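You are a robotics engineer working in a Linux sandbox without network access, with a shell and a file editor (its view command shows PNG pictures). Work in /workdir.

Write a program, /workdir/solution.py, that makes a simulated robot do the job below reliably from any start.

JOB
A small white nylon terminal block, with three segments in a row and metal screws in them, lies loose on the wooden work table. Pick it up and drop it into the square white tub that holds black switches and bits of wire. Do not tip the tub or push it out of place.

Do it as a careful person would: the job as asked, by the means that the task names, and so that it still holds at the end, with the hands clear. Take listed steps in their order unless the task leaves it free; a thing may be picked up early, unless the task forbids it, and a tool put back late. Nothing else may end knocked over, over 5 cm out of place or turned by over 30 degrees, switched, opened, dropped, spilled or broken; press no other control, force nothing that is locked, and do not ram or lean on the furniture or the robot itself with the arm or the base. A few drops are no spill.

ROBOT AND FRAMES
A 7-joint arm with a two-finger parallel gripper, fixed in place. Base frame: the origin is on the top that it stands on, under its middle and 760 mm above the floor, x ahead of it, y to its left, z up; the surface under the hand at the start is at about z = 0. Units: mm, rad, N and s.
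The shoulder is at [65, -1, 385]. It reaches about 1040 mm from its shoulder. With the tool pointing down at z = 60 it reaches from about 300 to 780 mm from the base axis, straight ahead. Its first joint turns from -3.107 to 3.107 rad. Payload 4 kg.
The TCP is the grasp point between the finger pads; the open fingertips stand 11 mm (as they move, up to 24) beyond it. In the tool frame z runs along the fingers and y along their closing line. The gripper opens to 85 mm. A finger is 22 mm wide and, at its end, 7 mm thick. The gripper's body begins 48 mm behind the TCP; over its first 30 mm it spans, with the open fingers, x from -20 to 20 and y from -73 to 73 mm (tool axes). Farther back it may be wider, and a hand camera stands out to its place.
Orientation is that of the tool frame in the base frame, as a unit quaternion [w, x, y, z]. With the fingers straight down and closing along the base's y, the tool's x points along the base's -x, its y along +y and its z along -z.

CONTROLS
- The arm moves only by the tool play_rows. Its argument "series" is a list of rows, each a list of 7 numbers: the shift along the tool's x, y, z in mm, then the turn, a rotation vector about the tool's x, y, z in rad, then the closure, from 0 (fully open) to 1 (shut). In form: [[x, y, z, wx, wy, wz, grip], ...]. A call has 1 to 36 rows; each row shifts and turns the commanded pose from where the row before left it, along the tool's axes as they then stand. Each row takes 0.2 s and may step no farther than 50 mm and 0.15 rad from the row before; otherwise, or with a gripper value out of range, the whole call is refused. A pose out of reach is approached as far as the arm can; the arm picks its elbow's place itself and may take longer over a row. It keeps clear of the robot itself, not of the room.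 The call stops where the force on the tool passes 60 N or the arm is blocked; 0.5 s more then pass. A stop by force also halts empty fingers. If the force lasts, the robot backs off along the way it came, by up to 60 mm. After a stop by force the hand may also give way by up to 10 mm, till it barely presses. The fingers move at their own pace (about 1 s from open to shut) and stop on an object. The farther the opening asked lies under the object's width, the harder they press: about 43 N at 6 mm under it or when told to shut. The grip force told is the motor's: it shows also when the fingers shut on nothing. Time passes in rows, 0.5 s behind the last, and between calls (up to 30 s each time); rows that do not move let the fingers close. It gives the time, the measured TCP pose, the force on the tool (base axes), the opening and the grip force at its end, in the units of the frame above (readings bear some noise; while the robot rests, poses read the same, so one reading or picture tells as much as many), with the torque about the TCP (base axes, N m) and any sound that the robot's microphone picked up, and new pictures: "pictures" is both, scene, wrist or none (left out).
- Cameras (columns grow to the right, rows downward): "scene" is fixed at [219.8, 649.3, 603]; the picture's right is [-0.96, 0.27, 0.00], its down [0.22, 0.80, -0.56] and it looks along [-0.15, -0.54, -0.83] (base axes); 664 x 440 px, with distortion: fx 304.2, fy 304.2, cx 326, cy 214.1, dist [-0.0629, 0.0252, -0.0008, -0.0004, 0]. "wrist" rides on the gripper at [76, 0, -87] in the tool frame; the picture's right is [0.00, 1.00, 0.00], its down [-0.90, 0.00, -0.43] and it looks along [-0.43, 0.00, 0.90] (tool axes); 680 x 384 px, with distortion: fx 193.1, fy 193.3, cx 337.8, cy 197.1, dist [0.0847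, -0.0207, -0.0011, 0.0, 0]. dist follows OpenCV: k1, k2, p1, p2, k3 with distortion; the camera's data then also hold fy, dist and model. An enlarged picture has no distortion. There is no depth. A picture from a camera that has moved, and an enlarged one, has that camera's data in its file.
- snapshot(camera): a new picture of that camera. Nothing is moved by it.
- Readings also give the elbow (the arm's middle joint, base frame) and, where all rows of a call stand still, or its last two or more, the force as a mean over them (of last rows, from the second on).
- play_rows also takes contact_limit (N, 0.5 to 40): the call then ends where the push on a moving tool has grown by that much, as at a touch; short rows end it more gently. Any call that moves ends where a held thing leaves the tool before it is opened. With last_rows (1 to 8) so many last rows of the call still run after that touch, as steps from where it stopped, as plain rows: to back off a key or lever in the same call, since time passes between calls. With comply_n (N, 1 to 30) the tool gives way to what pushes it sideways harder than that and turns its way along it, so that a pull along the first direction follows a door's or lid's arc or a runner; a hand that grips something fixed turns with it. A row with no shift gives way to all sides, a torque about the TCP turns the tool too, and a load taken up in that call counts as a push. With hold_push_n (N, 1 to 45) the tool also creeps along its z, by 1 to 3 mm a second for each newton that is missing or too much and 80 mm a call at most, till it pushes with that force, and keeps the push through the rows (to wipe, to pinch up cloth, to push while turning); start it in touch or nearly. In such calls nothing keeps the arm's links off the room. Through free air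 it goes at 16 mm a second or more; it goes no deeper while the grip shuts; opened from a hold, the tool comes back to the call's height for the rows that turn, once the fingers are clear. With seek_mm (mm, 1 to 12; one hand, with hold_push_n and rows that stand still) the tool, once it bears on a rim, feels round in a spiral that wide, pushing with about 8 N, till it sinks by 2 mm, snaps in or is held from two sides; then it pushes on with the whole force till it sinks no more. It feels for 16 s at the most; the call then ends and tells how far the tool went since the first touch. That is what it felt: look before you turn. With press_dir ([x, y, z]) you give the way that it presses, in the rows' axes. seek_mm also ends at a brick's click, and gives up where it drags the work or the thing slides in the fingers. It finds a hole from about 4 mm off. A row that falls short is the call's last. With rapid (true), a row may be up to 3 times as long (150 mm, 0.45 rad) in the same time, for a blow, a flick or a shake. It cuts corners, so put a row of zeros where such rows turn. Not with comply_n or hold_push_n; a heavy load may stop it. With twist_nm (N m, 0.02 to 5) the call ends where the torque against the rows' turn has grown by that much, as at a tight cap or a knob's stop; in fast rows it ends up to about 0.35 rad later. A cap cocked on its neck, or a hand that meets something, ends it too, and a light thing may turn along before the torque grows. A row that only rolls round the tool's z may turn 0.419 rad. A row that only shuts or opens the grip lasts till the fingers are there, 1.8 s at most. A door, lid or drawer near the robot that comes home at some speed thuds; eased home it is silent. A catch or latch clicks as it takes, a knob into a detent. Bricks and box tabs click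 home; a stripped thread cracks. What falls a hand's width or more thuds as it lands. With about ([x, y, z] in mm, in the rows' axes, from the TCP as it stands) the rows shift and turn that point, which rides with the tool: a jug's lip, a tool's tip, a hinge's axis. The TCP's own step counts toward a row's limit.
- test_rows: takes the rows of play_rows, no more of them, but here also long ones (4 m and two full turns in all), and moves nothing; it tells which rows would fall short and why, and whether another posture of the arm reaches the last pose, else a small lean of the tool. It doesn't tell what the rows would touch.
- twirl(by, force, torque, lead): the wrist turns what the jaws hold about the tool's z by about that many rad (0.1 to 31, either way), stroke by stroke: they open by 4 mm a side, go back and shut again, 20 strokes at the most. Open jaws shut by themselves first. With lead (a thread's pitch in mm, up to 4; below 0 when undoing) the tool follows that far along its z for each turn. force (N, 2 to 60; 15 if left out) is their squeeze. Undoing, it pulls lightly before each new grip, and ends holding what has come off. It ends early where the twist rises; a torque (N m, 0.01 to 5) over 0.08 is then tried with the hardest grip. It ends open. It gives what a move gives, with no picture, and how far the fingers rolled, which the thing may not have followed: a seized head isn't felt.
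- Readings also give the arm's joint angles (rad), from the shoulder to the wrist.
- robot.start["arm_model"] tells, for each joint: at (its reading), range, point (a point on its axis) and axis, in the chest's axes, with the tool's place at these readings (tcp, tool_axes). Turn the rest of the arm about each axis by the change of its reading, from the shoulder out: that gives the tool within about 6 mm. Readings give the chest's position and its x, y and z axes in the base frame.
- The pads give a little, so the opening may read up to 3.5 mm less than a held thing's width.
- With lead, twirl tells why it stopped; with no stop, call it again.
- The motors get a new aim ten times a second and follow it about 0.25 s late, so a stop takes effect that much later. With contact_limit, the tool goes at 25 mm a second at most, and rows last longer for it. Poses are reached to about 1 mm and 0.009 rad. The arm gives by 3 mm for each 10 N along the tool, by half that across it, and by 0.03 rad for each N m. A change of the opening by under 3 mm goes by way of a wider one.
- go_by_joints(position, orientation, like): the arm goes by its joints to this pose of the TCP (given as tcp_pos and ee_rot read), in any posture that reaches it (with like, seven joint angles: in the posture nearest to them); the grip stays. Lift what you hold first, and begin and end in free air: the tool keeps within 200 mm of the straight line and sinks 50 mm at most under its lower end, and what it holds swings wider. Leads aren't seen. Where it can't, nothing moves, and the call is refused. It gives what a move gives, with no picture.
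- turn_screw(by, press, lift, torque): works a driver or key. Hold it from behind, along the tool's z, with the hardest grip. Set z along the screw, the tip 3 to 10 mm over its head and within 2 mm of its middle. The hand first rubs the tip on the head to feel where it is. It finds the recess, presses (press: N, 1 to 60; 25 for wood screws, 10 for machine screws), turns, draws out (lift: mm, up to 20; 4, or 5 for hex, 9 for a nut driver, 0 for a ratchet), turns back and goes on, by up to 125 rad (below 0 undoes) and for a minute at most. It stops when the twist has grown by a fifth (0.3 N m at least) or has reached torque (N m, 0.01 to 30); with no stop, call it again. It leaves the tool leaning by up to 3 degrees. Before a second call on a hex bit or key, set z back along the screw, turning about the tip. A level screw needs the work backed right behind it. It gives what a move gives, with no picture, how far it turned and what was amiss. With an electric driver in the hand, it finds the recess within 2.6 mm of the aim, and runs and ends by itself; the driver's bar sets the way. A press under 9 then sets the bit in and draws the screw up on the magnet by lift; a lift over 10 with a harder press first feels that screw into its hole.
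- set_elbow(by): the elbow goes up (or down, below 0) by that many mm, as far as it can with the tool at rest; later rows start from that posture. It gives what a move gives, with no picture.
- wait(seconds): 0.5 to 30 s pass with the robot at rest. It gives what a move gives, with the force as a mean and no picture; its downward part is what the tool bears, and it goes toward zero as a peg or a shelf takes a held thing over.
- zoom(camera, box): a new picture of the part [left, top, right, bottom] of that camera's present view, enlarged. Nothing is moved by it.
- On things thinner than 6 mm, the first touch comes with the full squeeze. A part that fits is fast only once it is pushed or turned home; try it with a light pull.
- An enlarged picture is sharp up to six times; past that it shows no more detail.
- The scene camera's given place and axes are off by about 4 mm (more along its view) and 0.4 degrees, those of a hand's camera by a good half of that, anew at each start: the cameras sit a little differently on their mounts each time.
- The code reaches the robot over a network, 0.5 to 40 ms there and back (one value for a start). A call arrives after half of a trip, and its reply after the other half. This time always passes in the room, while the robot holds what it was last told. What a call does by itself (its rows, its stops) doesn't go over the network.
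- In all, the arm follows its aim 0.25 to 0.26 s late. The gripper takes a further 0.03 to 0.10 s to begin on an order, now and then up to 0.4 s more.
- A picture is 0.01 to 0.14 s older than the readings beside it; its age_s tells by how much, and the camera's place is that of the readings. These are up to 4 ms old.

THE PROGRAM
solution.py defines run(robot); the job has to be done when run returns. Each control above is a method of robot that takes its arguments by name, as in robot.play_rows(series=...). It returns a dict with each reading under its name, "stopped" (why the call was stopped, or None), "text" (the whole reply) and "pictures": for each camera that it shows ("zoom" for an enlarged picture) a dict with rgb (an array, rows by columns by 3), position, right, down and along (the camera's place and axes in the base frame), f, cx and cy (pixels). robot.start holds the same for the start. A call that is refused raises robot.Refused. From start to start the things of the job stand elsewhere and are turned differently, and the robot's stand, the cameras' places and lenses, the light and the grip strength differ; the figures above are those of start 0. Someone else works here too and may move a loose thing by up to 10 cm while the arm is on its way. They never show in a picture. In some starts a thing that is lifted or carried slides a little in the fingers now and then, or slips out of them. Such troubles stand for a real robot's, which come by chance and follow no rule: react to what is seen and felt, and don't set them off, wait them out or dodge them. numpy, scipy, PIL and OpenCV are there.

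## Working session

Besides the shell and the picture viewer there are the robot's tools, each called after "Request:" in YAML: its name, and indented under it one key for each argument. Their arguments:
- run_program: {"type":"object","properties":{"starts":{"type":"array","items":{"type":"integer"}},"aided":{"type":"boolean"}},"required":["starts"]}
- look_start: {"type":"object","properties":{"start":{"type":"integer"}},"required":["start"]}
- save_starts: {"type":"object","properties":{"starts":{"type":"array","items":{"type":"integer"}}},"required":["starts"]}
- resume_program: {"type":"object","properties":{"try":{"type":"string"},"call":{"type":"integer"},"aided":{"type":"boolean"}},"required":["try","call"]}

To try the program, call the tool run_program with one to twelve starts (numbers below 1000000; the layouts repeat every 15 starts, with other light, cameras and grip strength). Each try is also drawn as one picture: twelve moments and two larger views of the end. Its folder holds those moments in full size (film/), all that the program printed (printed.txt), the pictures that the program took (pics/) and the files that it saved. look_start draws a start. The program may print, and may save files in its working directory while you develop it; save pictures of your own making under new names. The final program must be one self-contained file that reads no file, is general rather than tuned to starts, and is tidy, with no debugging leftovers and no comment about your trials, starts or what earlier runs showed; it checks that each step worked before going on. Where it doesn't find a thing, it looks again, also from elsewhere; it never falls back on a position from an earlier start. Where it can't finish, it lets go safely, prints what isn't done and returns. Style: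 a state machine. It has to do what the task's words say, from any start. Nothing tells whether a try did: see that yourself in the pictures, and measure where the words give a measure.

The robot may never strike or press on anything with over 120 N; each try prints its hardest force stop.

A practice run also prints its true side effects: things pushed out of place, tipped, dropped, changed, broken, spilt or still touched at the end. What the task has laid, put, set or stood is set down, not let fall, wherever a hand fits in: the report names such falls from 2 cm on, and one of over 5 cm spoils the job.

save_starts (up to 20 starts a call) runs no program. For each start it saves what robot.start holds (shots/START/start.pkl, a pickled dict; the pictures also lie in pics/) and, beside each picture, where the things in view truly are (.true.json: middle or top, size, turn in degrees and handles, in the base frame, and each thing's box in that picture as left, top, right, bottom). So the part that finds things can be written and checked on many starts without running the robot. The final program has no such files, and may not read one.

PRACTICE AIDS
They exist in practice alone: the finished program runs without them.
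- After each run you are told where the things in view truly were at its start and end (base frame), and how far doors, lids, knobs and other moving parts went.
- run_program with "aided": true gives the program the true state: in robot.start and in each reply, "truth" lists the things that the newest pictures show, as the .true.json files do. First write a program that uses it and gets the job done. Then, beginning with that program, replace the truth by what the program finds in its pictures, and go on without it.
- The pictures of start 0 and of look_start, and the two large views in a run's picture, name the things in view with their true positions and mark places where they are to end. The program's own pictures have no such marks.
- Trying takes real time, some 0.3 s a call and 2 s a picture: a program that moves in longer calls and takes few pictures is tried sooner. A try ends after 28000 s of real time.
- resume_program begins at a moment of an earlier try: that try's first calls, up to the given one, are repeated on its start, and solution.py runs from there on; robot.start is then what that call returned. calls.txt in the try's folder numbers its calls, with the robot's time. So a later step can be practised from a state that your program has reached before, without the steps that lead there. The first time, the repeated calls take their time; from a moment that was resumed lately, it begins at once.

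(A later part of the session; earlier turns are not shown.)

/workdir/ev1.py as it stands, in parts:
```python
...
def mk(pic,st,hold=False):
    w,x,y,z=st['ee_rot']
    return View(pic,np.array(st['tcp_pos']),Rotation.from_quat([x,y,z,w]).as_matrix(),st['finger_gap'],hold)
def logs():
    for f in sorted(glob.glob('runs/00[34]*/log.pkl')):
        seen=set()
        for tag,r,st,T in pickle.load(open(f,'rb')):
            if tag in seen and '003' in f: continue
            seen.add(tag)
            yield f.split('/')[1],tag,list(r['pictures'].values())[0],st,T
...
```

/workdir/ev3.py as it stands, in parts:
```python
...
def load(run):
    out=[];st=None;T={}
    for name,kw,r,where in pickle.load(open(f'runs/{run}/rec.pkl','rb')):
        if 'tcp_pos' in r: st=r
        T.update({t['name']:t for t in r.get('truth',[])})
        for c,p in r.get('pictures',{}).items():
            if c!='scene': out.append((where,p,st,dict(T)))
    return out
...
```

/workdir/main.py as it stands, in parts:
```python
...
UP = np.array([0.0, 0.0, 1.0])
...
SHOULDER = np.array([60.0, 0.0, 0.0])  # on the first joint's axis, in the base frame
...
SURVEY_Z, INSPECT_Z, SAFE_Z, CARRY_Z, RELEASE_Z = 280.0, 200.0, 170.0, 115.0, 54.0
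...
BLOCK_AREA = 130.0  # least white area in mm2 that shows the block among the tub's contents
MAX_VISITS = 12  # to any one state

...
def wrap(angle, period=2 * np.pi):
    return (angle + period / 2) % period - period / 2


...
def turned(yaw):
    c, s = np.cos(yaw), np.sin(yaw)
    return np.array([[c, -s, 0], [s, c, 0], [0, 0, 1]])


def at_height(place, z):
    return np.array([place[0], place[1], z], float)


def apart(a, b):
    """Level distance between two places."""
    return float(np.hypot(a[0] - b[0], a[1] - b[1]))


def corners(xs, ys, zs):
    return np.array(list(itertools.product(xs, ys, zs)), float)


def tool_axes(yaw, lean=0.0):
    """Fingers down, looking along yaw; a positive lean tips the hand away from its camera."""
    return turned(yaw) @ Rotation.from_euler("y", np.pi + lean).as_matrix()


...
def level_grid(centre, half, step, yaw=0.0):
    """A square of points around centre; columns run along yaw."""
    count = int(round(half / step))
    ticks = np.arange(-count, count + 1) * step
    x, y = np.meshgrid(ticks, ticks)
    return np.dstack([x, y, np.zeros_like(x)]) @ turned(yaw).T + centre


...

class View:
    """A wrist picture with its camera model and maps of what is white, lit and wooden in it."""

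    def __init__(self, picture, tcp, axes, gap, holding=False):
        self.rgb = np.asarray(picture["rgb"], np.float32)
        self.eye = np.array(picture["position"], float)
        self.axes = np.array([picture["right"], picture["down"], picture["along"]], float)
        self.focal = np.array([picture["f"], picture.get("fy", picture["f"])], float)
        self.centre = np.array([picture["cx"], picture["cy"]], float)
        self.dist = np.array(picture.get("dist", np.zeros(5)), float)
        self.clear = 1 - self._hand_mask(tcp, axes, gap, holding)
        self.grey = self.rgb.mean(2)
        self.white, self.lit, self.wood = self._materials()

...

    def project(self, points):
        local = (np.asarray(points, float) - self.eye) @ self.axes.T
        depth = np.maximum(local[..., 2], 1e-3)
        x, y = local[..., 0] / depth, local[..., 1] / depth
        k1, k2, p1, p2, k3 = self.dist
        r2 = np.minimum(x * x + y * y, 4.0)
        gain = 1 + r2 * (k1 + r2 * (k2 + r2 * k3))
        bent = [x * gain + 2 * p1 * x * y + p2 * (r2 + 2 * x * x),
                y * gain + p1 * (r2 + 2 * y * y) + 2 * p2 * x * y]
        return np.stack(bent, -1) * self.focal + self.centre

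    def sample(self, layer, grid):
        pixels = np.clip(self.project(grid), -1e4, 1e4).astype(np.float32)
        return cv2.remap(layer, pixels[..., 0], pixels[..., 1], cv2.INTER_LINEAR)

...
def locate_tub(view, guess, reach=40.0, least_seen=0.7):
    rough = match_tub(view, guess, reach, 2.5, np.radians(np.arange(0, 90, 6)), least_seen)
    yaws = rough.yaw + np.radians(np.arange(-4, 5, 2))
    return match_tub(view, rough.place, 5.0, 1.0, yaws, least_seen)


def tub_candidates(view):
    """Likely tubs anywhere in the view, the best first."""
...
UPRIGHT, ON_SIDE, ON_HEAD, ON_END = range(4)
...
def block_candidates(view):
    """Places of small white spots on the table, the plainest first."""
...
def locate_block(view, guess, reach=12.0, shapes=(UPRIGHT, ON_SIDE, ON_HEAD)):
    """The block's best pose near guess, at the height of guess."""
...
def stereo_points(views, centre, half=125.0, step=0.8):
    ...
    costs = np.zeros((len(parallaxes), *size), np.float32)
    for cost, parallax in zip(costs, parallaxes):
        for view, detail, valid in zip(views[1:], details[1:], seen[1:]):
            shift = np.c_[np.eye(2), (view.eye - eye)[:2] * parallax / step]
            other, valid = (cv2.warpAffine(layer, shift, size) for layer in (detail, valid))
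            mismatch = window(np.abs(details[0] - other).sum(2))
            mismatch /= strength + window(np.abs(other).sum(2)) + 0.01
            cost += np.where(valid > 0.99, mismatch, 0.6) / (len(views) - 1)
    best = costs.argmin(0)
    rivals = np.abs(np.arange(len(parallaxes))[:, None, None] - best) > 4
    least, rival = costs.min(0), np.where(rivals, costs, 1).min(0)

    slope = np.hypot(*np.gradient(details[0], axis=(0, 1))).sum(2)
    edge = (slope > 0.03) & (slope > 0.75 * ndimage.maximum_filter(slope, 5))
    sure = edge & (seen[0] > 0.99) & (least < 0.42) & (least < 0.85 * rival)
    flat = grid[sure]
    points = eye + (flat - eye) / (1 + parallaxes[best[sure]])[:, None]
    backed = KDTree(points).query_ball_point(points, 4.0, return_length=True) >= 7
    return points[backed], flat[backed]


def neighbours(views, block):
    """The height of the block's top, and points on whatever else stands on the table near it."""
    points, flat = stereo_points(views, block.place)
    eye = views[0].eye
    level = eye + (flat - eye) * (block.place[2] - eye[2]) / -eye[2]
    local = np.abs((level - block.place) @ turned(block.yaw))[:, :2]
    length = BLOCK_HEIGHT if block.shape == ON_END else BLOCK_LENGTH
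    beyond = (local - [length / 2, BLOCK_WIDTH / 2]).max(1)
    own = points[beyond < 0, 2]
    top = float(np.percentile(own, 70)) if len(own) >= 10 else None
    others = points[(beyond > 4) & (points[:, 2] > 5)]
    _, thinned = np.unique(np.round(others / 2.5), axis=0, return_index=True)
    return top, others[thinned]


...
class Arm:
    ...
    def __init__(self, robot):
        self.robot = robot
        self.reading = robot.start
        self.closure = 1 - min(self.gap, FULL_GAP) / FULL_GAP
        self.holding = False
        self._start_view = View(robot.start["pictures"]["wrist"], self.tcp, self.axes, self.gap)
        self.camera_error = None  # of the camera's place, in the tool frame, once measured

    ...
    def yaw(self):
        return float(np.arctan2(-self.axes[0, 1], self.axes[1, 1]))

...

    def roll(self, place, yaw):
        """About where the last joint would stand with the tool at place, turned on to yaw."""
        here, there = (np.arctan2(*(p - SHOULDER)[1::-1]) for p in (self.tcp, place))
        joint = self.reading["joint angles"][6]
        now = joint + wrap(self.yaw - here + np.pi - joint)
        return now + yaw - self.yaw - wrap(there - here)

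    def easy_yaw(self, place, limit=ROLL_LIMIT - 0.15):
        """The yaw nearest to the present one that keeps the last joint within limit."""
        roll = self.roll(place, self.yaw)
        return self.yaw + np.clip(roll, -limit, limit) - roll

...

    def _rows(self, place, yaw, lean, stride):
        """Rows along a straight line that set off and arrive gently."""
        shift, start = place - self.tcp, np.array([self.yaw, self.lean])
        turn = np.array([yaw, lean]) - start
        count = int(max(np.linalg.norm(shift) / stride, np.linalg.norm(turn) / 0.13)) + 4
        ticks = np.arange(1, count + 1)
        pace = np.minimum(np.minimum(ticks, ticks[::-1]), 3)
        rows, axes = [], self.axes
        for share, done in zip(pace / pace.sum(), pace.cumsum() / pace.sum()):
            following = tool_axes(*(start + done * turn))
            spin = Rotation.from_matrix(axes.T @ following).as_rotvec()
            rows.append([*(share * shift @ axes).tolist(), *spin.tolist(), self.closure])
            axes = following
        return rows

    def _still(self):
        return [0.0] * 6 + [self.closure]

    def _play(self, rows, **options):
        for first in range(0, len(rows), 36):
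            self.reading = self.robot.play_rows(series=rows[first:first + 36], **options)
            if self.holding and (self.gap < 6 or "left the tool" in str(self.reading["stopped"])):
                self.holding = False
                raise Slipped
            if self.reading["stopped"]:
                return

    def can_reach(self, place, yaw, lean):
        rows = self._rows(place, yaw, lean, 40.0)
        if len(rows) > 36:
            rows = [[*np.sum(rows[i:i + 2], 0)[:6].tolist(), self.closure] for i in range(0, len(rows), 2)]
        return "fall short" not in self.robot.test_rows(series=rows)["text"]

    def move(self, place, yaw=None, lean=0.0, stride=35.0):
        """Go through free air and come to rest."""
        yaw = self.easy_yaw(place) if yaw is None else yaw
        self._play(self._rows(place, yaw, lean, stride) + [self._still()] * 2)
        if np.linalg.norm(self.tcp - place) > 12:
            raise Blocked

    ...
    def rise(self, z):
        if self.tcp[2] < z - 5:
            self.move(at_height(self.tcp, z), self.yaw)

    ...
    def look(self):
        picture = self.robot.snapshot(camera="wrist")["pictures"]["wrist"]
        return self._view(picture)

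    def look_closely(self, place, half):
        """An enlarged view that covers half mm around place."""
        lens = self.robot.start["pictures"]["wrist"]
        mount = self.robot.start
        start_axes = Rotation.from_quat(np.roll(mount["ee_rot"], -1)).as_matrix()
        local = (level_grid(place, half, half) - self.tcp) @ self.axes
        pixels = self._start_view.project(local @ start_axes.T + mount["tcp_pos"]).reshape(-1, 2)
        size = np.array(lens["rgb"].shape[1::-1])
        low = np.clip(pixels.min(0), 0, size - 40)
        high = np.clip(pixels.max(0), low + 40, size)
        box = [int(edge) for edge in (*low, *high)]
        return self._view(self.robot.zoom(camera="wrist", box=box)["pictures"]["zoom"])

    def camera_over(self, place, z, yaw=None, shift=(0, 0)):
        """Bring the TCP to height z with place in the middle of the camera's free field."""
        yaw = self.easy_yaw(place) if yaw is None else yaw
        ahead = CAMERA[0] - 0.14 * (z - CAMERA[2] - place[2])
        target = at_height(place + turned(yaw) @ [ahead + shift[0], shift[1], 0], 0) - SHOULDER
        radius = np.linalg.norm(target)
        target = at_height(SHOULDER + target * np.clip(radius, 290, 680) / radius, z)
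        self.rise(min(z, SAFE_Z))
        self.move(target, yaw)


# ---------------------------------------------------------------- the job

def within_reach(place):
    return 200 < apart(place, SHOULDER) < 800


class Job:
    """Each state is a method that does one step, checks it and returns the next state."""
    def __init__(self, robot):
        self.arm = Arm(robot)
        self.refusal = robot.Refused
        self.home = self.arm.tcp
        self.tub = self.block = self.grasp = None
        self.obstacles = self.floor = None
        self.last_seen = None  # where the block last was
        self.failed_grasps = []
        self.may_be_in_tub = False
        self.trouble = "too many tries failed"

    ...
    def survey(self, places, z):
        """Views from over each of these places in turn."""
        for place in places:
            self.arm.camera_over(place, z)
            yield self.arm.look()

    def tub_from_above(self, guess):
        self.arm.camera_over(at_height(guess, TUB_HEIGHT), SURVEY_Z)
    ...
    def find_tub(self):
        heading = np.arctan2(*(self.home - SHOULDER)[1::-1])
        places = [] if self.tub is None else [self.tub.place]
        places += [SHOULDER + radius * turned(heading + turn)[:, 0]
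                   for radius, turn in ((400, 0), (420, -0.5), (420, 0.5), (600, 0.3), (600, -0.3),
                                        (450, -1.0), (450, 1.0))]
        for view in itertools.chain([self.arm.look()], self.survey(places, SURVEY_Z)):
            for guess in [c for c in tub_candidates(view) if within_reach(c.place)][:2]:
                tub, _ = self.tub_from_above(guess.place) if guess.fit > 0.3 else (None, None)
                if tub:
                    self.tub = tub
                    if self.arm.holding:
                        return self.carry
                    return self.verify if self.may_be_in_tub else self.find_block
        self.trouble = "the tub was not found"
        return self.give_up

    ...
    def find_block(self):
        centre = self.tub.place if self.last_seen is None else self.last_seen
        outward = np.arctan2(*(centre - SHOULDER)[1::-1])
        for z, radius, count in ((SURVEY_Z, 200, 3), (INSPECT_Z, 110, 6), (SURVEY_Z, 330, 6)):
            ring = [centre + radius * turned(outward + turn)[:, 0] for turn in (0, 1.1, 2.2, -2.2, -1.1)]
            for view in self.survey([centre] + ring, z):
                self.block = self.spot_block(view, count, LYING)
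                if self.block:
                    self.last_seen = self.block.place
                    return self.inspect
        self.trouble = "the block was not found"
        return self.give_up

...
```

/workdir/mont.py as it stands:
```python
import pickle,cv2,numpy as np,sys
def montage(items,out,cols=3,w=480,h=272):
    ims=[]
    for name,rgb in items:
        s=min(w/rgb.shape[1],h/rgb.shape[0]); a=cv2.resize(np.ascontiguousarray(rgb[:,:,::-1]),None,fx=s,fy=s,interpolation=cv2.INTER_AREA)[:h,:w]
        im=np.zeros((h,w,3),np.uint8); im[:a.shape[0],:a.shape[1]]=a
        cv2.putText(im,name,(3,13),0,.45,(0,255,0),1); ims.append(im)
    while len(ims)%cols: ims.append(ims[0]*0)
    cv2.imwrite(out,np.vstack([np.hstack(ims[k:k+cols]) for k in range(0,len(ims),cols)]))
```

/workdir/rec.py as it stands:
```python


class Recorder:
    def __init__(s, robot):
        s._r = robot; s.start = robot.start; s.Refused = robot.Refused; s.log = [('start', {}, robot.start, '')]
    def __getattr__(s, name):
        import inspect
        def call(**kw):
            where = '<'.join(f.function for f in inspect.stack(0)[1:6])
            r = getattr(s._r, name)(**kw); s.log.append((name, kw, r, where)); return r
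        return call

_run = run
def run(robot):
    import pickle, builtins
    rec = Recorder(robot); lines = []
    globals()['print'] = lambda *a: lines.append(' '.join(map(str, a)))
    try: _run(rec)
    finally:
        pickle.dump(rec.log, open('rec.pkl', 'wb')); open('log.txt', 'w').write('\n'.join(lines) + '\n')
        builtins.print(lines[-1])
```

View /workdir/pics/a.png

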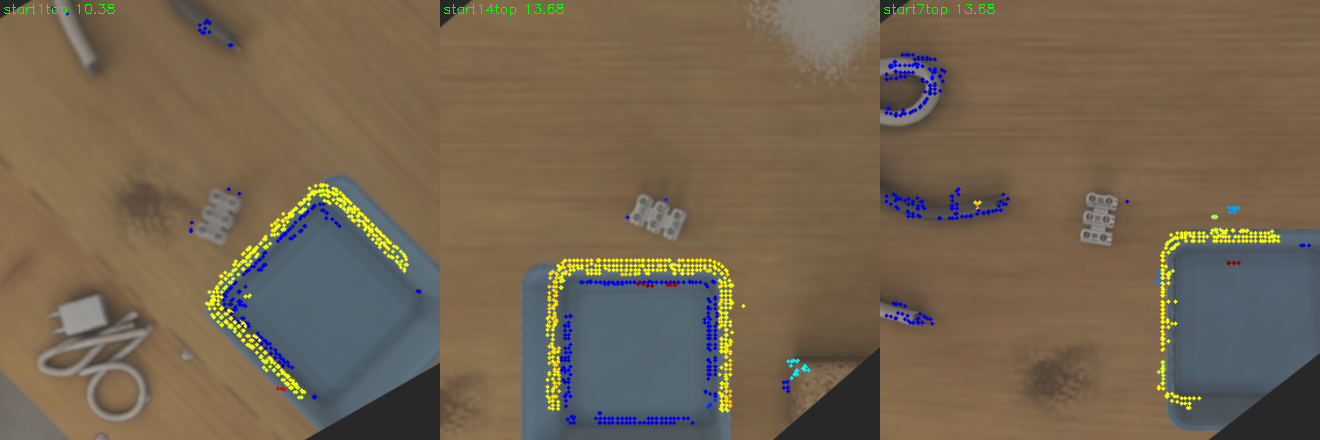

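```bash
cd /workdir; python3 - <<'EOF'
s=open('main.py').read()
def rep(a,b):
    global s
    assert s.count(a)==1,(s.count(a),a); s=s.replace(a,b)
def between(a,b,new):
    global s
    i=s.index(a); j=s.index(b,i); s=s[:i]+new+s[j:]

# camera / view split
proj=s[s.index("    def project(self, points):"):s.index("    def sample(self, layer, grid):")]
s=s.replace(proj,'')
between("class View:","        self.clear = 1 -",'''class Camera:
    """The place, axes and lens that a picture was taken with."""

    def __init__(self, picture):
        self.eye = np.array(picture["position"], float)
        self.axes = np.array([picture["right"], picture["down"], picture["along"]], float)
        self.focal = np.array([picture["f"], picture.get("fy", picture["f"])], float)
        self.centre = np.array([picture["cx"], picture["cy"]], float)
        self.dist = np.array(picture.get("dist", np.zeros(5)), float)
        self.size = np.array(np.shape(picture["rgb"])[1::-1])

'''+proj+'''
class View(Camera):
    """A wrist picture with maps of what is clear of the hand, white, lit and wooden in it."""

    def __init__(self, picture, tcp, axes, gap, holding=False):
        super().__init__(picture)
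        self.rgb = np.asarray(picture["rgb"], np.float32)
''')
rep('''        self._start_view = View(robot.start["pictures"]["wrist"], self.tcp, self.axes, self.gap)
''','''        self.lens = Camera(robot.start["pictures"]["wrist"])  # kept in the tool frame
        self.lens.eye = (self.lens.eye - self.tcp) @ self.axes
        self.lens.axes = self.lens.axes @ self.axes
''')
between('''        lens = self.robot.start["pictures"]''','''        box = [int''','''        pixels = self.lens.project((level_grid(place, half, half) - self.tcp) @ self.axes)
        low = np.clip(pixels.min((0, 1)), 0, self.lens.size - 40)
        high = np.clip(pixels.max((0, 1)), low + 40, self.lens.size)
''')
rep('''def corners(xs''','''def bearing(place):
    """Direction of a place as seen from the first joint."""
    return float(np.arctan2(place[1] - SHOULDER[1], place[0] - SHOULDER[0]))


def around_shoulder(direction, radius, z):
    return at_height(SHOULDER + radius * turned(direction)[:, 0], z)


def corners(xs''')
between("    def roll(self, place, yaw):","    def easy_yaw",'''    def roll(self, place, yaw):
        """About where the last joint would stand with the tool at place, turned on to yaw."""
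        joint = self.reading["joint angles"][6]
        now = joint + wrap(self.yaw - bearing(self.tcp) + np.pi - joint)
        return now + yaw - self.yaw - bearing(place) + bearing(self.tcp)

''')
between("    def _rows(self","    def _still",'''    def _rows(self, place, yaw, lean, stride, twist=0.13):
        """Rows that swing around the first joint, setting off and arriving gently."""
        start = np.array([bearing(self.tcp), apart(self.tcp, SHOULDER), self.tcp[2], self.yaw, self.lean])
        change = np.array([bearing(place), apart(place, SHOULDER), place[2], yaw, lean]) - start
        length = np.linalg.norm(change[:3] * [max(start[1], start[1] + change[1]), 1, 1])
        ticks = np.arange(int(max(length / stride, np.linalg.norm(change[3:]) / twist)) + 4) + 1
        pace = np.minimum(np.minimum(ticks, ticks[::-1]), 3)
        rows, tcp, axes = [], self.tcp, self.axes
        for done in pace.cumsum() / pace.sum():
            pose = start + done * change
            next_tcp, next_axes = around_shoulder(*pose[:3]), tool_axes(*pose[3:])
            spin = Rotation.from_matrix(axes.T @ next_axes).as_rotvec()
            rows.append([*((next_tcp - tcp) @ axes).tolist(), *spin.tolist(), self.closure])
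            tcp, axes = next_tcp, next_axes
        return rows

''')
between("        rows = self._rows(place, yaw, lean, 40.0)",'''        return "fall short"''','''        rows = self._rows(place, yaw, lean, stride=100.0, twist=0.4)
''')
rep("self.gap < 6 or","self.gap < 3 or")
between("        target = at_height(place + turned(yaw) @ [ahead","# ---------------------------------------------------------------- the job",'''        target = place + turned(yaw) @ [ahead + shift[0], shift[1], 0]
        self.rise(min(z, SAFE_Z))
        self.move(around_shoulder(bearing(target), np.clip(apart(target, SHOULDER), 300, 680), z), yaw)


''')
rep('''        for place in places:
            self.arm.camera_over(place, z)
            yield self.arm.look()
''','''        for place in places:
            if abs(bearing(place)) < MAX_BEARING:
                self.arm.camera_over(place, z)
                yield self.arm.look()
''')
rep('''    return 200 < apart(place, SHOULDER) < 800''','''    return 200 < apart(place, SHOULDER) < 820 and abs(bearing(place)) < MAX_BEARING''')
rep('''MAX_VISITS = 12''','''MAX_BEARING = 2.0  # to either side; the camera post stands behind that
MAX_VISITS = 12''')
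between('''        heading = np.arctan2(*(self.home''','''        for view in itertools.chain''','''        places = [] if self.tub is None else [self.tub.place]
        places += [around_shoulder(self.first_bearing + turn, radius, 0) for radius, turn in (
            (400, 0), (420, -0.5), (420, 0.5), (600, 0.3), (600, -0.3), (450, -1.0), (450, 1.0))]
''')
rep("self.home = self.arm.tcp","self.first_bearing = bearing(self.arm.tcp)")
rep("outward = np.arctan2(*(centre - SHOULDER)[1::-1])","outward = bearing(centre)")

# stereo: sub-step heights, measured from the table as the stereo sees it
rep('''    best = costs.argmin(0)
''','''    best = np.clip(costs.argmin(0), 1, len(parallaxes) - 2)
    before, least, after = (np.take_along_axis(costs, best[None] + k, 0)[0] for k in (-1, 0, 1))
    between = 0.5 * (before - after) / np.maximum(np.maximum(before, after) - least, 1e-6)
    parallax = np.interp(best + between, np.arange(len(parallaxes)), parallaxes)
''')
rep('''    least, rival = costs.min(0), np.where(rivals, costs, 1).min(0)

''','''    sure = (seen[0] > 0.99) & (least < 0.42) & (least < 0.85 * np.where(rivals, costs, 1).min(0))
    points = eye + (grid - eye) / (1 + parallax)[..., None]
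    table = sure & (np.abs(points[..., 2]) < 7)
    if table.sum() > 500:
        points[..., 2] -= np.median(points[table, 2])

''')
between("    edge = (slope > 0.03)","    backed = KDTree",'''    sure &= (slope > 0.03) & (slope > 0.75 * ndimage.maximum_filter(slope, 5))
    points, flat = points[sure], grid[sure]
''')
rep("others = points[(beyond > 4) & (points[:, 2] > 5)]","others = points[(beyond > 5) & (points[:, 2] > 2.5)]\n    others[:, 2] = np.maximum(others[:, 2], 8)  # a cable is higher than its outline")
open('main.py','w').write(s)
EOF
python3 ev3.py 005_start1 005_start14 005_start7
cat main.py rec.py > solution.py; cat >> solution.py <<'EOF'

def collect(self):
    seen = []
    out = bearing(self.tub.place)
    for z, place in ((280, self.tub.place), (280, self.tub.place + 230*turned(out)[:,0]), (200, self.tub.place + 150*turned(out-1.2)[:,0])):
        self.arm.camera_over(place, z); view = self.arm.look()
        for g in [g for g in block_candidates(view) if within_reach(g)][:9]:
            self.arm.look_closely(g, 42.)
            self.arm.robot.log[-1][1]['guess'] = g
    print('collected')
Job.find_block = collect
EOF
```

```text
(no output)
```

View /workdir/pics/a.png

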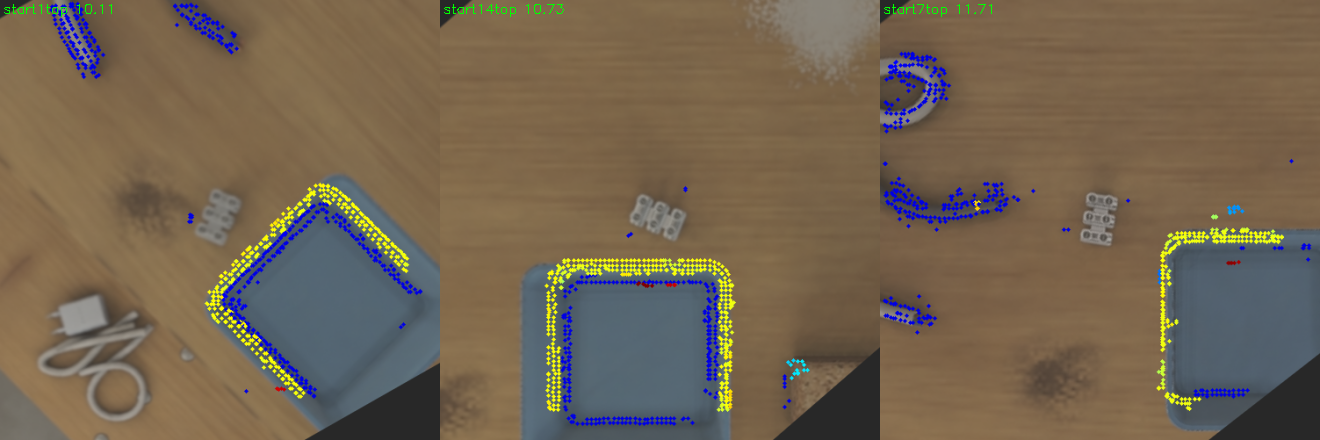

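Request:
run_program:
  starts: [17,18,25,26,28,30]
  aided: true

```text
start 17: the program ran to its end; ended at 17 s after 36 calls; force stops 0; side effects: none; picture: runs/006_start17/film.png
truly, at the start (base frame, mm): three-way nylon terminal strip middle [373.0, 526.0, 8.0], turned 151.0 degrees; white parts tub middle [174.0, 392.0, 34.0], turned -128.0 degrees; thin black wire middle [185.0, 396.0, 17.0]; rocker switch middle [170.0, 356.0, 9.0], turned -149.0 degrees; screw connector middle [205.0, 373.0, 5.0], turned -124.0 degrees; neon indicator lamp middle [184.0, 360.0, 6.0], turned 92.0 degrees; ochre wire middle [152.0, 395.0, 11.0]; cream plug middle [193.0, 300.0, 7.0], turned -106.0 degrees; insulating disc middle [157.0, 419.0, 13.0], turned -129.0 degrees; lever switch middle [168.0, 417.0, 9.0], turned 65.0 degrees; thin tan wire middle [146.0, 415.0, 15.0]; push switch middle [145.0, 382.0, 10.0], turned -103.0 degrees; yellow wire middle [149.0, 394.0, 7.0]; white flush socket middle [166.0, 271.0, 12.0], turned -107.0 degrees; clear lamp flex middle [122.0, 311.0, 15.0]; small black terminal block middle [151.0, 339.0, 3.0], turned 128.0 degrees
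truly, at the end (base frame, mm): three-way nylon terminal strip middle [373.0, 526.0, 8.0], turned 151.0 degrees; white parts tub middle [174.0, 392.0, 34.0], turned -128.0 degrees; stripped white cable end middle [373.0, 421.0, 3.0], turned 177.0 degrees; thick grey cable middle [310.0, 409.0, 7.0]; stripped grey cable end middle [400.0, 439.0, 4.0], turned 177.0 degrees; thick white cable middle [277.0, 426.0, 5.0]; frosted box lid middle [373.0, 275.0, 6.0], turned -140.0 degrees; stripped grey cable end middle [294.0, 518.0, 4.0], turned 119.0 degrees; blackened bulb middle [508.0, 221.0, 88.0], turned -135.0 degrees; grey spade connector middle [200.0, 389.0, 4.0], turned -115.0 degrees; thin black wire middle [185.0, 396.0, 17.0]; plug contact middle [195.0, 408.0, 4.0], turned -39.0 degrees; grey spade connector middle [191.0, 379.0, 4.0], turned 168.0 degrees; neon indicator lamp middle [184.0, 360.0, 6.0], turned 92.0 degrees; plug contact middle [178.0, 392.0, 4.0], turned -165.0 degrees; lever switch middle [168.0, 417.0, 9.0], turned 65.0 degrees
collected

start 18: the program ran to its end; ended at 19 s after 36 calls; force stops 0; side effects: none; picture: runs/006_start18/film.png
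truly, at the start (base frame, mm): three-way nylon terminal strip middle [276.0, 607.0, 8.0], turned -67.0 degrees; white parts tub middle [174.0, 392.0, 34.0], turned -128.0 degrees; dimmer slider middle [-70.0, 283.0, 34.0], slid to 18.4 (shut 0.0, open 40.0); black three-way adapter middle [62.0, 363.0, 18.0], turned -123.0 degrees; black extension lead middle [33.0, 354.0, 3.0]; foot dimmer middle [-72.0, 258.0, 15.0], turned -176.0 degrees; black flat plug middle [84.0, 387.0, 7.0], turned -145.0 degrees; white three-way adapter middle [88.0, 333.0, 17.0], turned -117.0 degrees; grey cord sleeve middle [73.0, 294.0, 5.0], turned -134.0 degrees; thin tan wire middle [146.0, 415.0, 15.0]; white lamp holder middle [63.0, 246.0, 19.0], turned 39.0 degrees; push switch middle [145.0, 382.0, 10.0], turned -103.0 degrees; medium black terminal block middle [90.0, 292.0, 7.0], turned -133.0 degrees; insulating disc middle [157.0, 419.0, 13.0], turned -129.0 degrees; braided sleeving middle [100.0, 301.0, 6.0]; ochre wire middle [152.0, 395.0, 11.0]
truly, at the end (base frame, mm): three-way nylon terminal strip middle [276.0, 607.0, 8.0], turned -67.0 degrees; white parts tub middle [174.0, 392.0, 34.0], turned -128.0 degrees; stripped white cable end middle [373.0, 421.0, 3.0], turned 177.0 degrees; thick grey cable middle [310.0, 409.0, 7.0]; stripped grey cable end middle [400.0, 439.0, 4.0], turned 177.0 degrees; thick white cable middle [277.0, 426.0, 5.0]; frosted box lid middle [373.0, 275.0, 6.0], turned -140.0 degrees; stripped grey cable end middle [294.0, 518.0, 4.0], turned 119.0 degrees; blackened bulb middle [508.0, 221.0, 88.0], turned -135.0 degrees; screw connector middle [205.0, 373.0, 5.0], turned -124.0 degrees; grey spade connector middle [200.0,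 389.0, 4.0], turned -115.0 degrees; thin black wire middle [185.0, 396.0, 17.0]; plug contact middle [195.0, 408.0, 4.0], turned -39.0 degrees; grey spade connector middle [191.0, 379.0, 4.0], turned 168.0 degrees; neon indicator lamp middle [184.0, 360.0, 6.0], turned 92.0 degrees; plug contact middle [178.0, 392.0, 4.0], turned -165.0 degrees
truly, parts that move: dimmer slider slides from 0 (shut) to 40 (open) mm: 18.4 at the start, 18.4 to 18.4 on the way, 18.4 at the end
collected

start 25: the program ran to its end; ended at 77 s after 53 calls; force stops 0; side effects: none; picture: runs/006_start25/film.png
truly, at the start (base frame, mm): three-way nylon terminal strip middle [387.0, 508.0, 8.0], turned -36.0 degrees; white parts tub middle [174.0, 392.0, 34.0], turned -128.0 degrees; blackened bulb middle [508.0, 221.0, 88.0], turned -135.0 degrees; plug-in night light middle [421.0, 139.0, 12.0], turned 48.0 degrees; red insulating tape middle [382.0, 92.0, 10.0], turned -135.0 degrees; black charger middle [450.0, 178.0, 8.0], turned 40.0 degrees; brown batten lamp holder middle [508.0, 221.0, 33.0], turned -135.0 degrees; green sorting tub middle [300.0, 28.0, 25.0], turned -135.0 degrees; frosted box lid middle [373.0, 275.0, 6.0], turned -140.0 degrees; teal screwdriver middle [174.0, 128.0, 11.0], turned -134.0 degrees; cream plug cover middle [197.0, 267.0, 9.0], turned -133.0 degrees; cream plug middle [193.0, 300.0, 7.0], turned -106.0 degrees; white flush socket middle [166.0, 271.0, 12.0], turned -107.0 degrees
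truly, at the end (base frame, mm): three-way nylon terminal strip middle [387.0, 508.0, 8.0], turned -36.0 degrees; white parts tub middle [174.0, 392.0, 34.0], turned -128.0 degrees; thick grey cable middle [310.0, 409.0, 7.0]; thick white cable middle [277.0, 426.0, 5.0]; plug contact middle [217.0, 391.0, 5.0], turned -127.0 degrees; thin black wire middle [185.0, 396.0, 17.0]; screw connector middle [205.0, 373.0, 5.0], turned -124.0 degrees; stripped white cable end middle [373.0, 421.0, 3.0], turned 177.0 degrees; grey spade connector middle [200.0, 389.0, 4.0], turned -115.0 degrees; thin red-brown wire middle [181.0, 361.0, 12.0]; grey spade connector middle [191.0, 379.0, 4.0], turned 168.0 degrees; neon indicator lamp middle [184.0, 360.0, 6.0], turned 92.0 degrees; plug contact middle [200.0, 419.0, 4.0], turned -35.0 degrees; plug contact middle [195.0, 408.0, 4.0], turned -39.0 degrees; cream plug middle [193.0, 300.0, 7.0], turned -106.0 degrees; plug contact middle [178.0, 392.0, 4.0], turned -165.0 degrees
truly, parts that move: knobs drawer slides from 0 (shut) to 125 (open) mm: 0 at the start, 0 to 0 on the way, 0 at the end; ferrules drawer slides from 0 (shut) to 125 (open) mm: 0 at the start, 0 to 0 on the way, 0 at the end; bolts drawer slides from 0 (shut) to 125 (open) mm: 0 at the start, 0 to 0 on the way, 0 at the end; nuts drawer slides from 0 (shut) to 125 (open) mm: 0 at the start, 0 to 0 on the way, 0 at the end; glands drawer slides from 0 (shut) to 125 (open) mm: 0 at the start, 0 to 0 on the way, 0 at the end; washers drawer slides from 0 (shut) to 125 (open) mm: 0 at the start, 0 to 0 on the way, 0 at the end
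collected

start 26: the program ran to its end; ended at 19 s after 36 calls; force stops 0; side effects: none; picture: runs/006_start26/film.png
truly, at the start (base frame, mm): three-way nylon terminal strip middle [599.0, 268.0, 8.0], turned 137.0 degrees; white parts tub middle [400.0, 154.0, 34.0], turned -173.0 degrees; blackened bulb middle [515.0, -203.0, 88.0], turned 180.0 degrees; brown batten lamp holder middle [515.0, -203.0, 33.0], turned 180.0 degrees; black charger middle [444.0, -193.0, 8.0], turned -5.0 degrees; frosted box lid middle [458.0, -70.0, 6.0], turned 175.0 degrees; plug-in night light middle [396.0, -200.0, 12.0], turned 3.0 degrees; red insulating tape middle [335.0, -205.0, 10.0], turned 180.0 degrees; thick grey cable middle [509.0, 70.0, 7.0]; thick white cable middle [497.0, 105.0, 5.0]; cream plug cover middle [328.0, 49.0, 9.0], turned -178.0 degrees; cream plug middle [349.0, 75.0, 7.0], turned -151.0 degrees; stripped grey cable end middle [574.0, 158.0, 4.0], turned 74.0 degrees; knobs drawer middle [1004.0, -126.0, 248.0], slid to 0.0 (shut 0.0, open 125.0)
truly, at the end (base frame, mm): three-way nylon terminal strip middle [599.0, 268.0, 8.0], turned 137.0 degrees; white parts tub middle [400.0, 154.0, 34.0], turned -173.0 degrees; thick grey cable middle [509.0, 70.0, 7.0]; thick white cable middle [497.0, 105.0, 5.0]; stripped white cable end middle [562.0, 34.0, 3.0], turned 132.0 degrees; stripped grey cable end middle [574.0, 158.0, 4.0], turned 74.0 degrees; stripped grey cable end middle [593.0, 27.0, 4.0], turned 132.0 degrees; thin black wire middle [411.0, 149.0, 17.0]; plug contact middle [427.0, 150.0, 4.0], turned -84.0 degrees; lever switch middle [414.0, 176.0, 9.0], turned 20.0 degrees; plug contact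 middle [403.0, 151.0, 4.0], turned 150.0 degrees; insulating disc middle [407.0, 185.0, 13.0], turned -174.0 degrees; thin tan wire middle [397.0, 190.0, 15.0]; ochre wire middle [387.0, 171.0, 11.0]; plug contact middle [392.0, 167.0, 4.0], turned -120.0 degrees; rocker switch middle [372.0, 131.0, 9.0], turned 166.0 degrees
truly, parts that move: knobs drawer slides from 0 (shut) to 125 (open) mm: 0 at the start, 0 to 0 on the way, 0 at the end; fuses drawer slides from 0 (shut) to 125 (open) mm: -0 at the start, -0 to -0 on the way, -0 at the end
collected

start 28: the program ran to its end; ended at 16 s after 36 calls; force stops 0; side effects: none; picture: runs/006_start28/film.png
truly, at the start (base frame, mm): three-way nylon terminal strip middle [216.0, 605.0, 8.0], turned 8.0 degrees; white parts tub middle [174.0, 392.0, 34.0], turned -128.0 degrees; insulating disc middle [157.0, 419.0, 13.0], turned -129.0 degrees; thin black wire middle [185.0, 396.0, 17.0]; lever switch middle [168.0, 417.0, 9.0], turned 65.0 degrees; push switch middle [145.0, 382.0, 10.0], turned -103.0 degrees; rocker switch middle [170.0, 356.0, 9.0], turned -149.0 degrees; black three-way adapter middle [62.0, 363.0, 18.0], turned -123.0 degrees; black flat plug middle [84.0, 387.0, 7.0], turned -145.0 degrees; screw connector middle [205.0, 373.0, 5.0], turned -124.0 degrees; neon indicator lamp middle [184.0, 360.0, 6.0], turned 92.0 degrees; white three-way adapter middle [88.0, 333.0, 17.0], turned -117.0 degrees; thick white cable middle [277.0, 426.0, 5.0]; clear lamp flex middle [122.0, 311.0, 15.0]; translucent connector housing middle [137.0, 323.0, 5.0], turned -94.0 degrees; thick grey cable middle [310.0, 409.0, 7.0]
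truly, at the end (base frame, mm): three-way nylon terminal strip middle [216.0, 605.0, 8.0], turned 8.0 degrees; white parts tub middle [174.0, 392.0, 34.0], turned -128.0 degrees; stripped white cable end middle [373.0, 421.0, 3.0], turned 177.0 degrees; stripped grey cable end middle [400.0, 439.0, 4.0], turned 177.0 degrees; thick grey cable middle [310.0, 409.0, 7.0]; thick white cable middle [277.0, 426.0, 5.0]; frosted box lid middle [373.0, 275.0, 6.0], turned -140.0 degrees; stripped grey cable end middle [294.0, 518.0, 4.0], turned 119.0 degrees; blackened bulb middle [508.0, 221.0, 88.0], turned -135.0 degrees; grey spade connector middle [200.0, 389.0, 4.0], turned -115.0 degrees; thin black wire middle [185.0, 396.0, 17.0]; plug contact middle [195.0, 408.0, 4.0], turned -39.0 degrees; grey spade connector middle [191.0, 379.0, 4.0], turned 168.0 degrees; neon indicator lamp middle [184.0, 360.0, 6.0], turned 92.0 degrees; plug contact middle [178.0, 392.0, 4.0], turned -165.0 degrees; stripped white cable end middle [216.0, 532.0, 3.0], turned 147.0 degrees
collected

start 30: the program ran to its end; ended at 21 s after 36 calls; force stops 0; side effects: none; picture: runs/006_start30/film.png
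truly, at the start (base frame, mm): three-way nylon terminal strip middle [266.0, 595.0, 8.0], turned 69.0 degrees; white parts tub middle [209.0, 357.0, 34.0], turned -128.0 degrees; black three-way adapter middle [97.0, 328.0, 18.0], turned -123.0 degrees; dimmer slider middle [-35.0, 248.0, 34.0], slid to 18.4 (shut 0.0, open 40.0); black extension lead middle [68.0, 319.0, 3.0]; black flat plug middle [119.0, 352.0, 7.0], turned -145.0 degrees; white three-way adapter middle [123.0, 298.0, 17.0], turned -117.0 degrees; foot dimmer middle [-37.0, 222.0, 15.0], turned -176.0 degrees; push switch middle [180.0, 347.0, 10.0], turned -103.0 degrees; grey cord sleeve middle [108.0, 259.0, 5.0], turned -134.0 degrees; clear lamp flex middle [158.0, 276.0, 15.0]; lever switch middle [203.0, 382.0, 9.0], turned 65.0 degrees; braided sleeving middle [135.0, 265.0, 6.0]; white lamp holder middle [98.0, 211.0, 19.0], turned 39.0 degrees; thin black wire middle [220.0, 361.0, 17.0]
truly, at the end (base frame, mm): three-way nylon terminal strip middle [266.0, 595.0, 8.0], turned 69.0 degrees; white parts tub middle [209.0, 357.0, 34.0], turned -128.0 degrees; stripped white cable end middle [409.0, 386.0, 3.0], turned 177.0 degrees; thick grey cable middle [345.0, 374.0, 7.0]; stripped grey cable end middle [435.0, 403.0, 4.0], turned 177.0 degrees; thick white cable middle [312.0, 390.0, 5.0]; frosted box lid middle [409.0, 239.0, 6.0], turned -140.0 degrees; blackened bulb middle [543.0, 185.0, 88.0], turned -135.0 degrees; stripped grey cable end middle [330.0, 482.0, 4.0], turned 119.0 degrees; grey spade connector middle [235.0, 354.0, 4.0], turned -115.0 degrees; thin black wire middle [220.0, 361.0, 17.0]; plug contact middle [236.0, 384.0, 4.0], turned -35.0 degrees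; grey spade connector middle [227.0, 344.0, 4.0], turned 168.0 degrees; plug contact middle [230.0, 373.0, 4.0], turned -39.0 degrees; cream plug middle [229.0, 265.0, 7.0], turned -106.0 degrees; lever switch middle [203.0, 382.0, 9.0], turned 65.0 degrees
truly, parts that move: dimmer slider slides from 0 (shut) to 40 (open) mm: 18.4 at the start, 18.4 to 18.4 on the way, 18.4 at the end
collected
```

```bash
cd /workdir; cat > ev4.py <<'EOF'
from ev3 import *
import main
def samples():
    for f in sorted(glob.glob('runs/006*/rec.pkl')):
        st=None;T={}
        for name,kw,r,where in pickle.load(open(f,'rb')):
            if 'tcp_pos' in r: st=r
            T.update({t['name']:t for t in r.get('truth',[])})
            if 'guess' in kw: yield f[9:16],mk(r['pictures']['zoom'],st),kw['guess'],apart(kw['guess'],T[B]['centre'])<15
    for name,tag,pic,st,T in logs():
        if tag in('survey_b','b150z','tumble250z','tumble130z'): yield name[4:],mk(pic,st),at_height(T[B]['centre'],7.5),True
    for run in glob.glob('runs/005*'):
        for w,p,st,T in load(run[5:]):
            if 'sight_block' in w: yield run[9:],mk(p,st),at_height(T[B]['centre'],7.5),True
if __name__=='__main__':
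    R=[]
    for n,v,g,ok in samples():
        b=locate_block(v,g); e=locate_block(v,g,shapes=(ON_END,))
        R.append((n,ok,b,e.fit,[v.sample(v.rgb,level_grid(b.place+4*UP,20,.25,b.yaw+d)) for d in np.radians([-4,0,4])]))
    pickle.dump(R,open('R.pkl','wb'))
    F=sorted([r for r in R if not r[1]],key=lambda r:-r[2].fit-r[2].rhythm)[:16]; G=sorted([r for r in R if r[1]],key=lambda r:r[2].rhythm+r[2].fit)[:8]
    montage([(f'f{r[2].fit:.2f} r{r[2].rhythm:.2f} e{r[3]:.2f}',r[4][1].astype(np.uint8)) for r in F+G],'pics/a.png',8,161,161)
    print(len(R),sum(r[1] for r in R),'false max fit',sorted(round(r[2].fit,2) for r in R if not r[1])[-8:],'end',sorted(round(r[3],2) for r in R if not r[1])[-5:])
EOF
python3 ev4.py; python3 -c "
from ev3 import *
for w,p,st,T in load('006_start25'):
    if 'find_tub' in w:
        v=mk(p,st)
        if 'closely' in w: print('   close',st['time'],st['tcp_pos'],round(locate_tub(v,T[U]['centre']).fit,2))
        else: print(st['time'],st['tcp_pos'],[(np.round(c.place[:2]),round(c.fit,2)) for c in tub_candidates(v)[:3]])
"; cat runs/006_start25/log.txt
```

```text
207 61 false max fit [0.69, 0.7, 0.71, 0.71, 0.72, 0.73, 0.73, 0.75] end [0.61, 0.64, 0.64, 0.65, 0.67]
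0.0 [448.7, 108.1, 316.1] [(array([397., 280.]), 0.13), (array([667., 616.]), 0.06), (array([405., 270.]), 0.04)]
6.3 [468.8, 100.9, 280.0] [(array([400., 277.]), 0.13), (array([726., 557.]), 0.12), (array([356., 227.]), 0.07)]
12.5 [487.3, -111.1, 280.0] [(array([885., 134.]), -0.01), (array([721., -16.]), -0.03), (array([705., -54.]), -0.04)]
19.2 [377.6, 272.6, 278.9] [(array([  91., -167.]), 0.25), (array([ 75., -25.]), 0.19), (array([807., 599.]), 0.18)]
24.8 [582.1, 309.0, 278.3] [(array([802., 610.]), 0.27), (array([802., 624.]), 0.24), (array([792., 606.]), 0.22)]
31.5 [677.2, -34.3, 278.9] [(array([1039.,  279.]), 0.0), (array([1131.,  305.]), -0.03), (array([1017.,  253.]), -0.03)]
38.9 [403.0, -323.5, 281.7] [(array([ -10., -711.]), 0.32), (array([ -12., -719.]), 0.28), (array([ -44., -649.]), 0.1)]
   close 47.1 [-23.1, -674.0, 282.3] -1.0
61.3 [178.2, 409.8, 279.2] [(array([176., 392.]), 0.56), (array([174., 392.]), 0.5), (array([184., 402.]), 0.36)]
   close 65.9 [155.4, 366.3, 280.4] 0.67
   0.0 s  find_tub
  65.9 s  collect
collected
```

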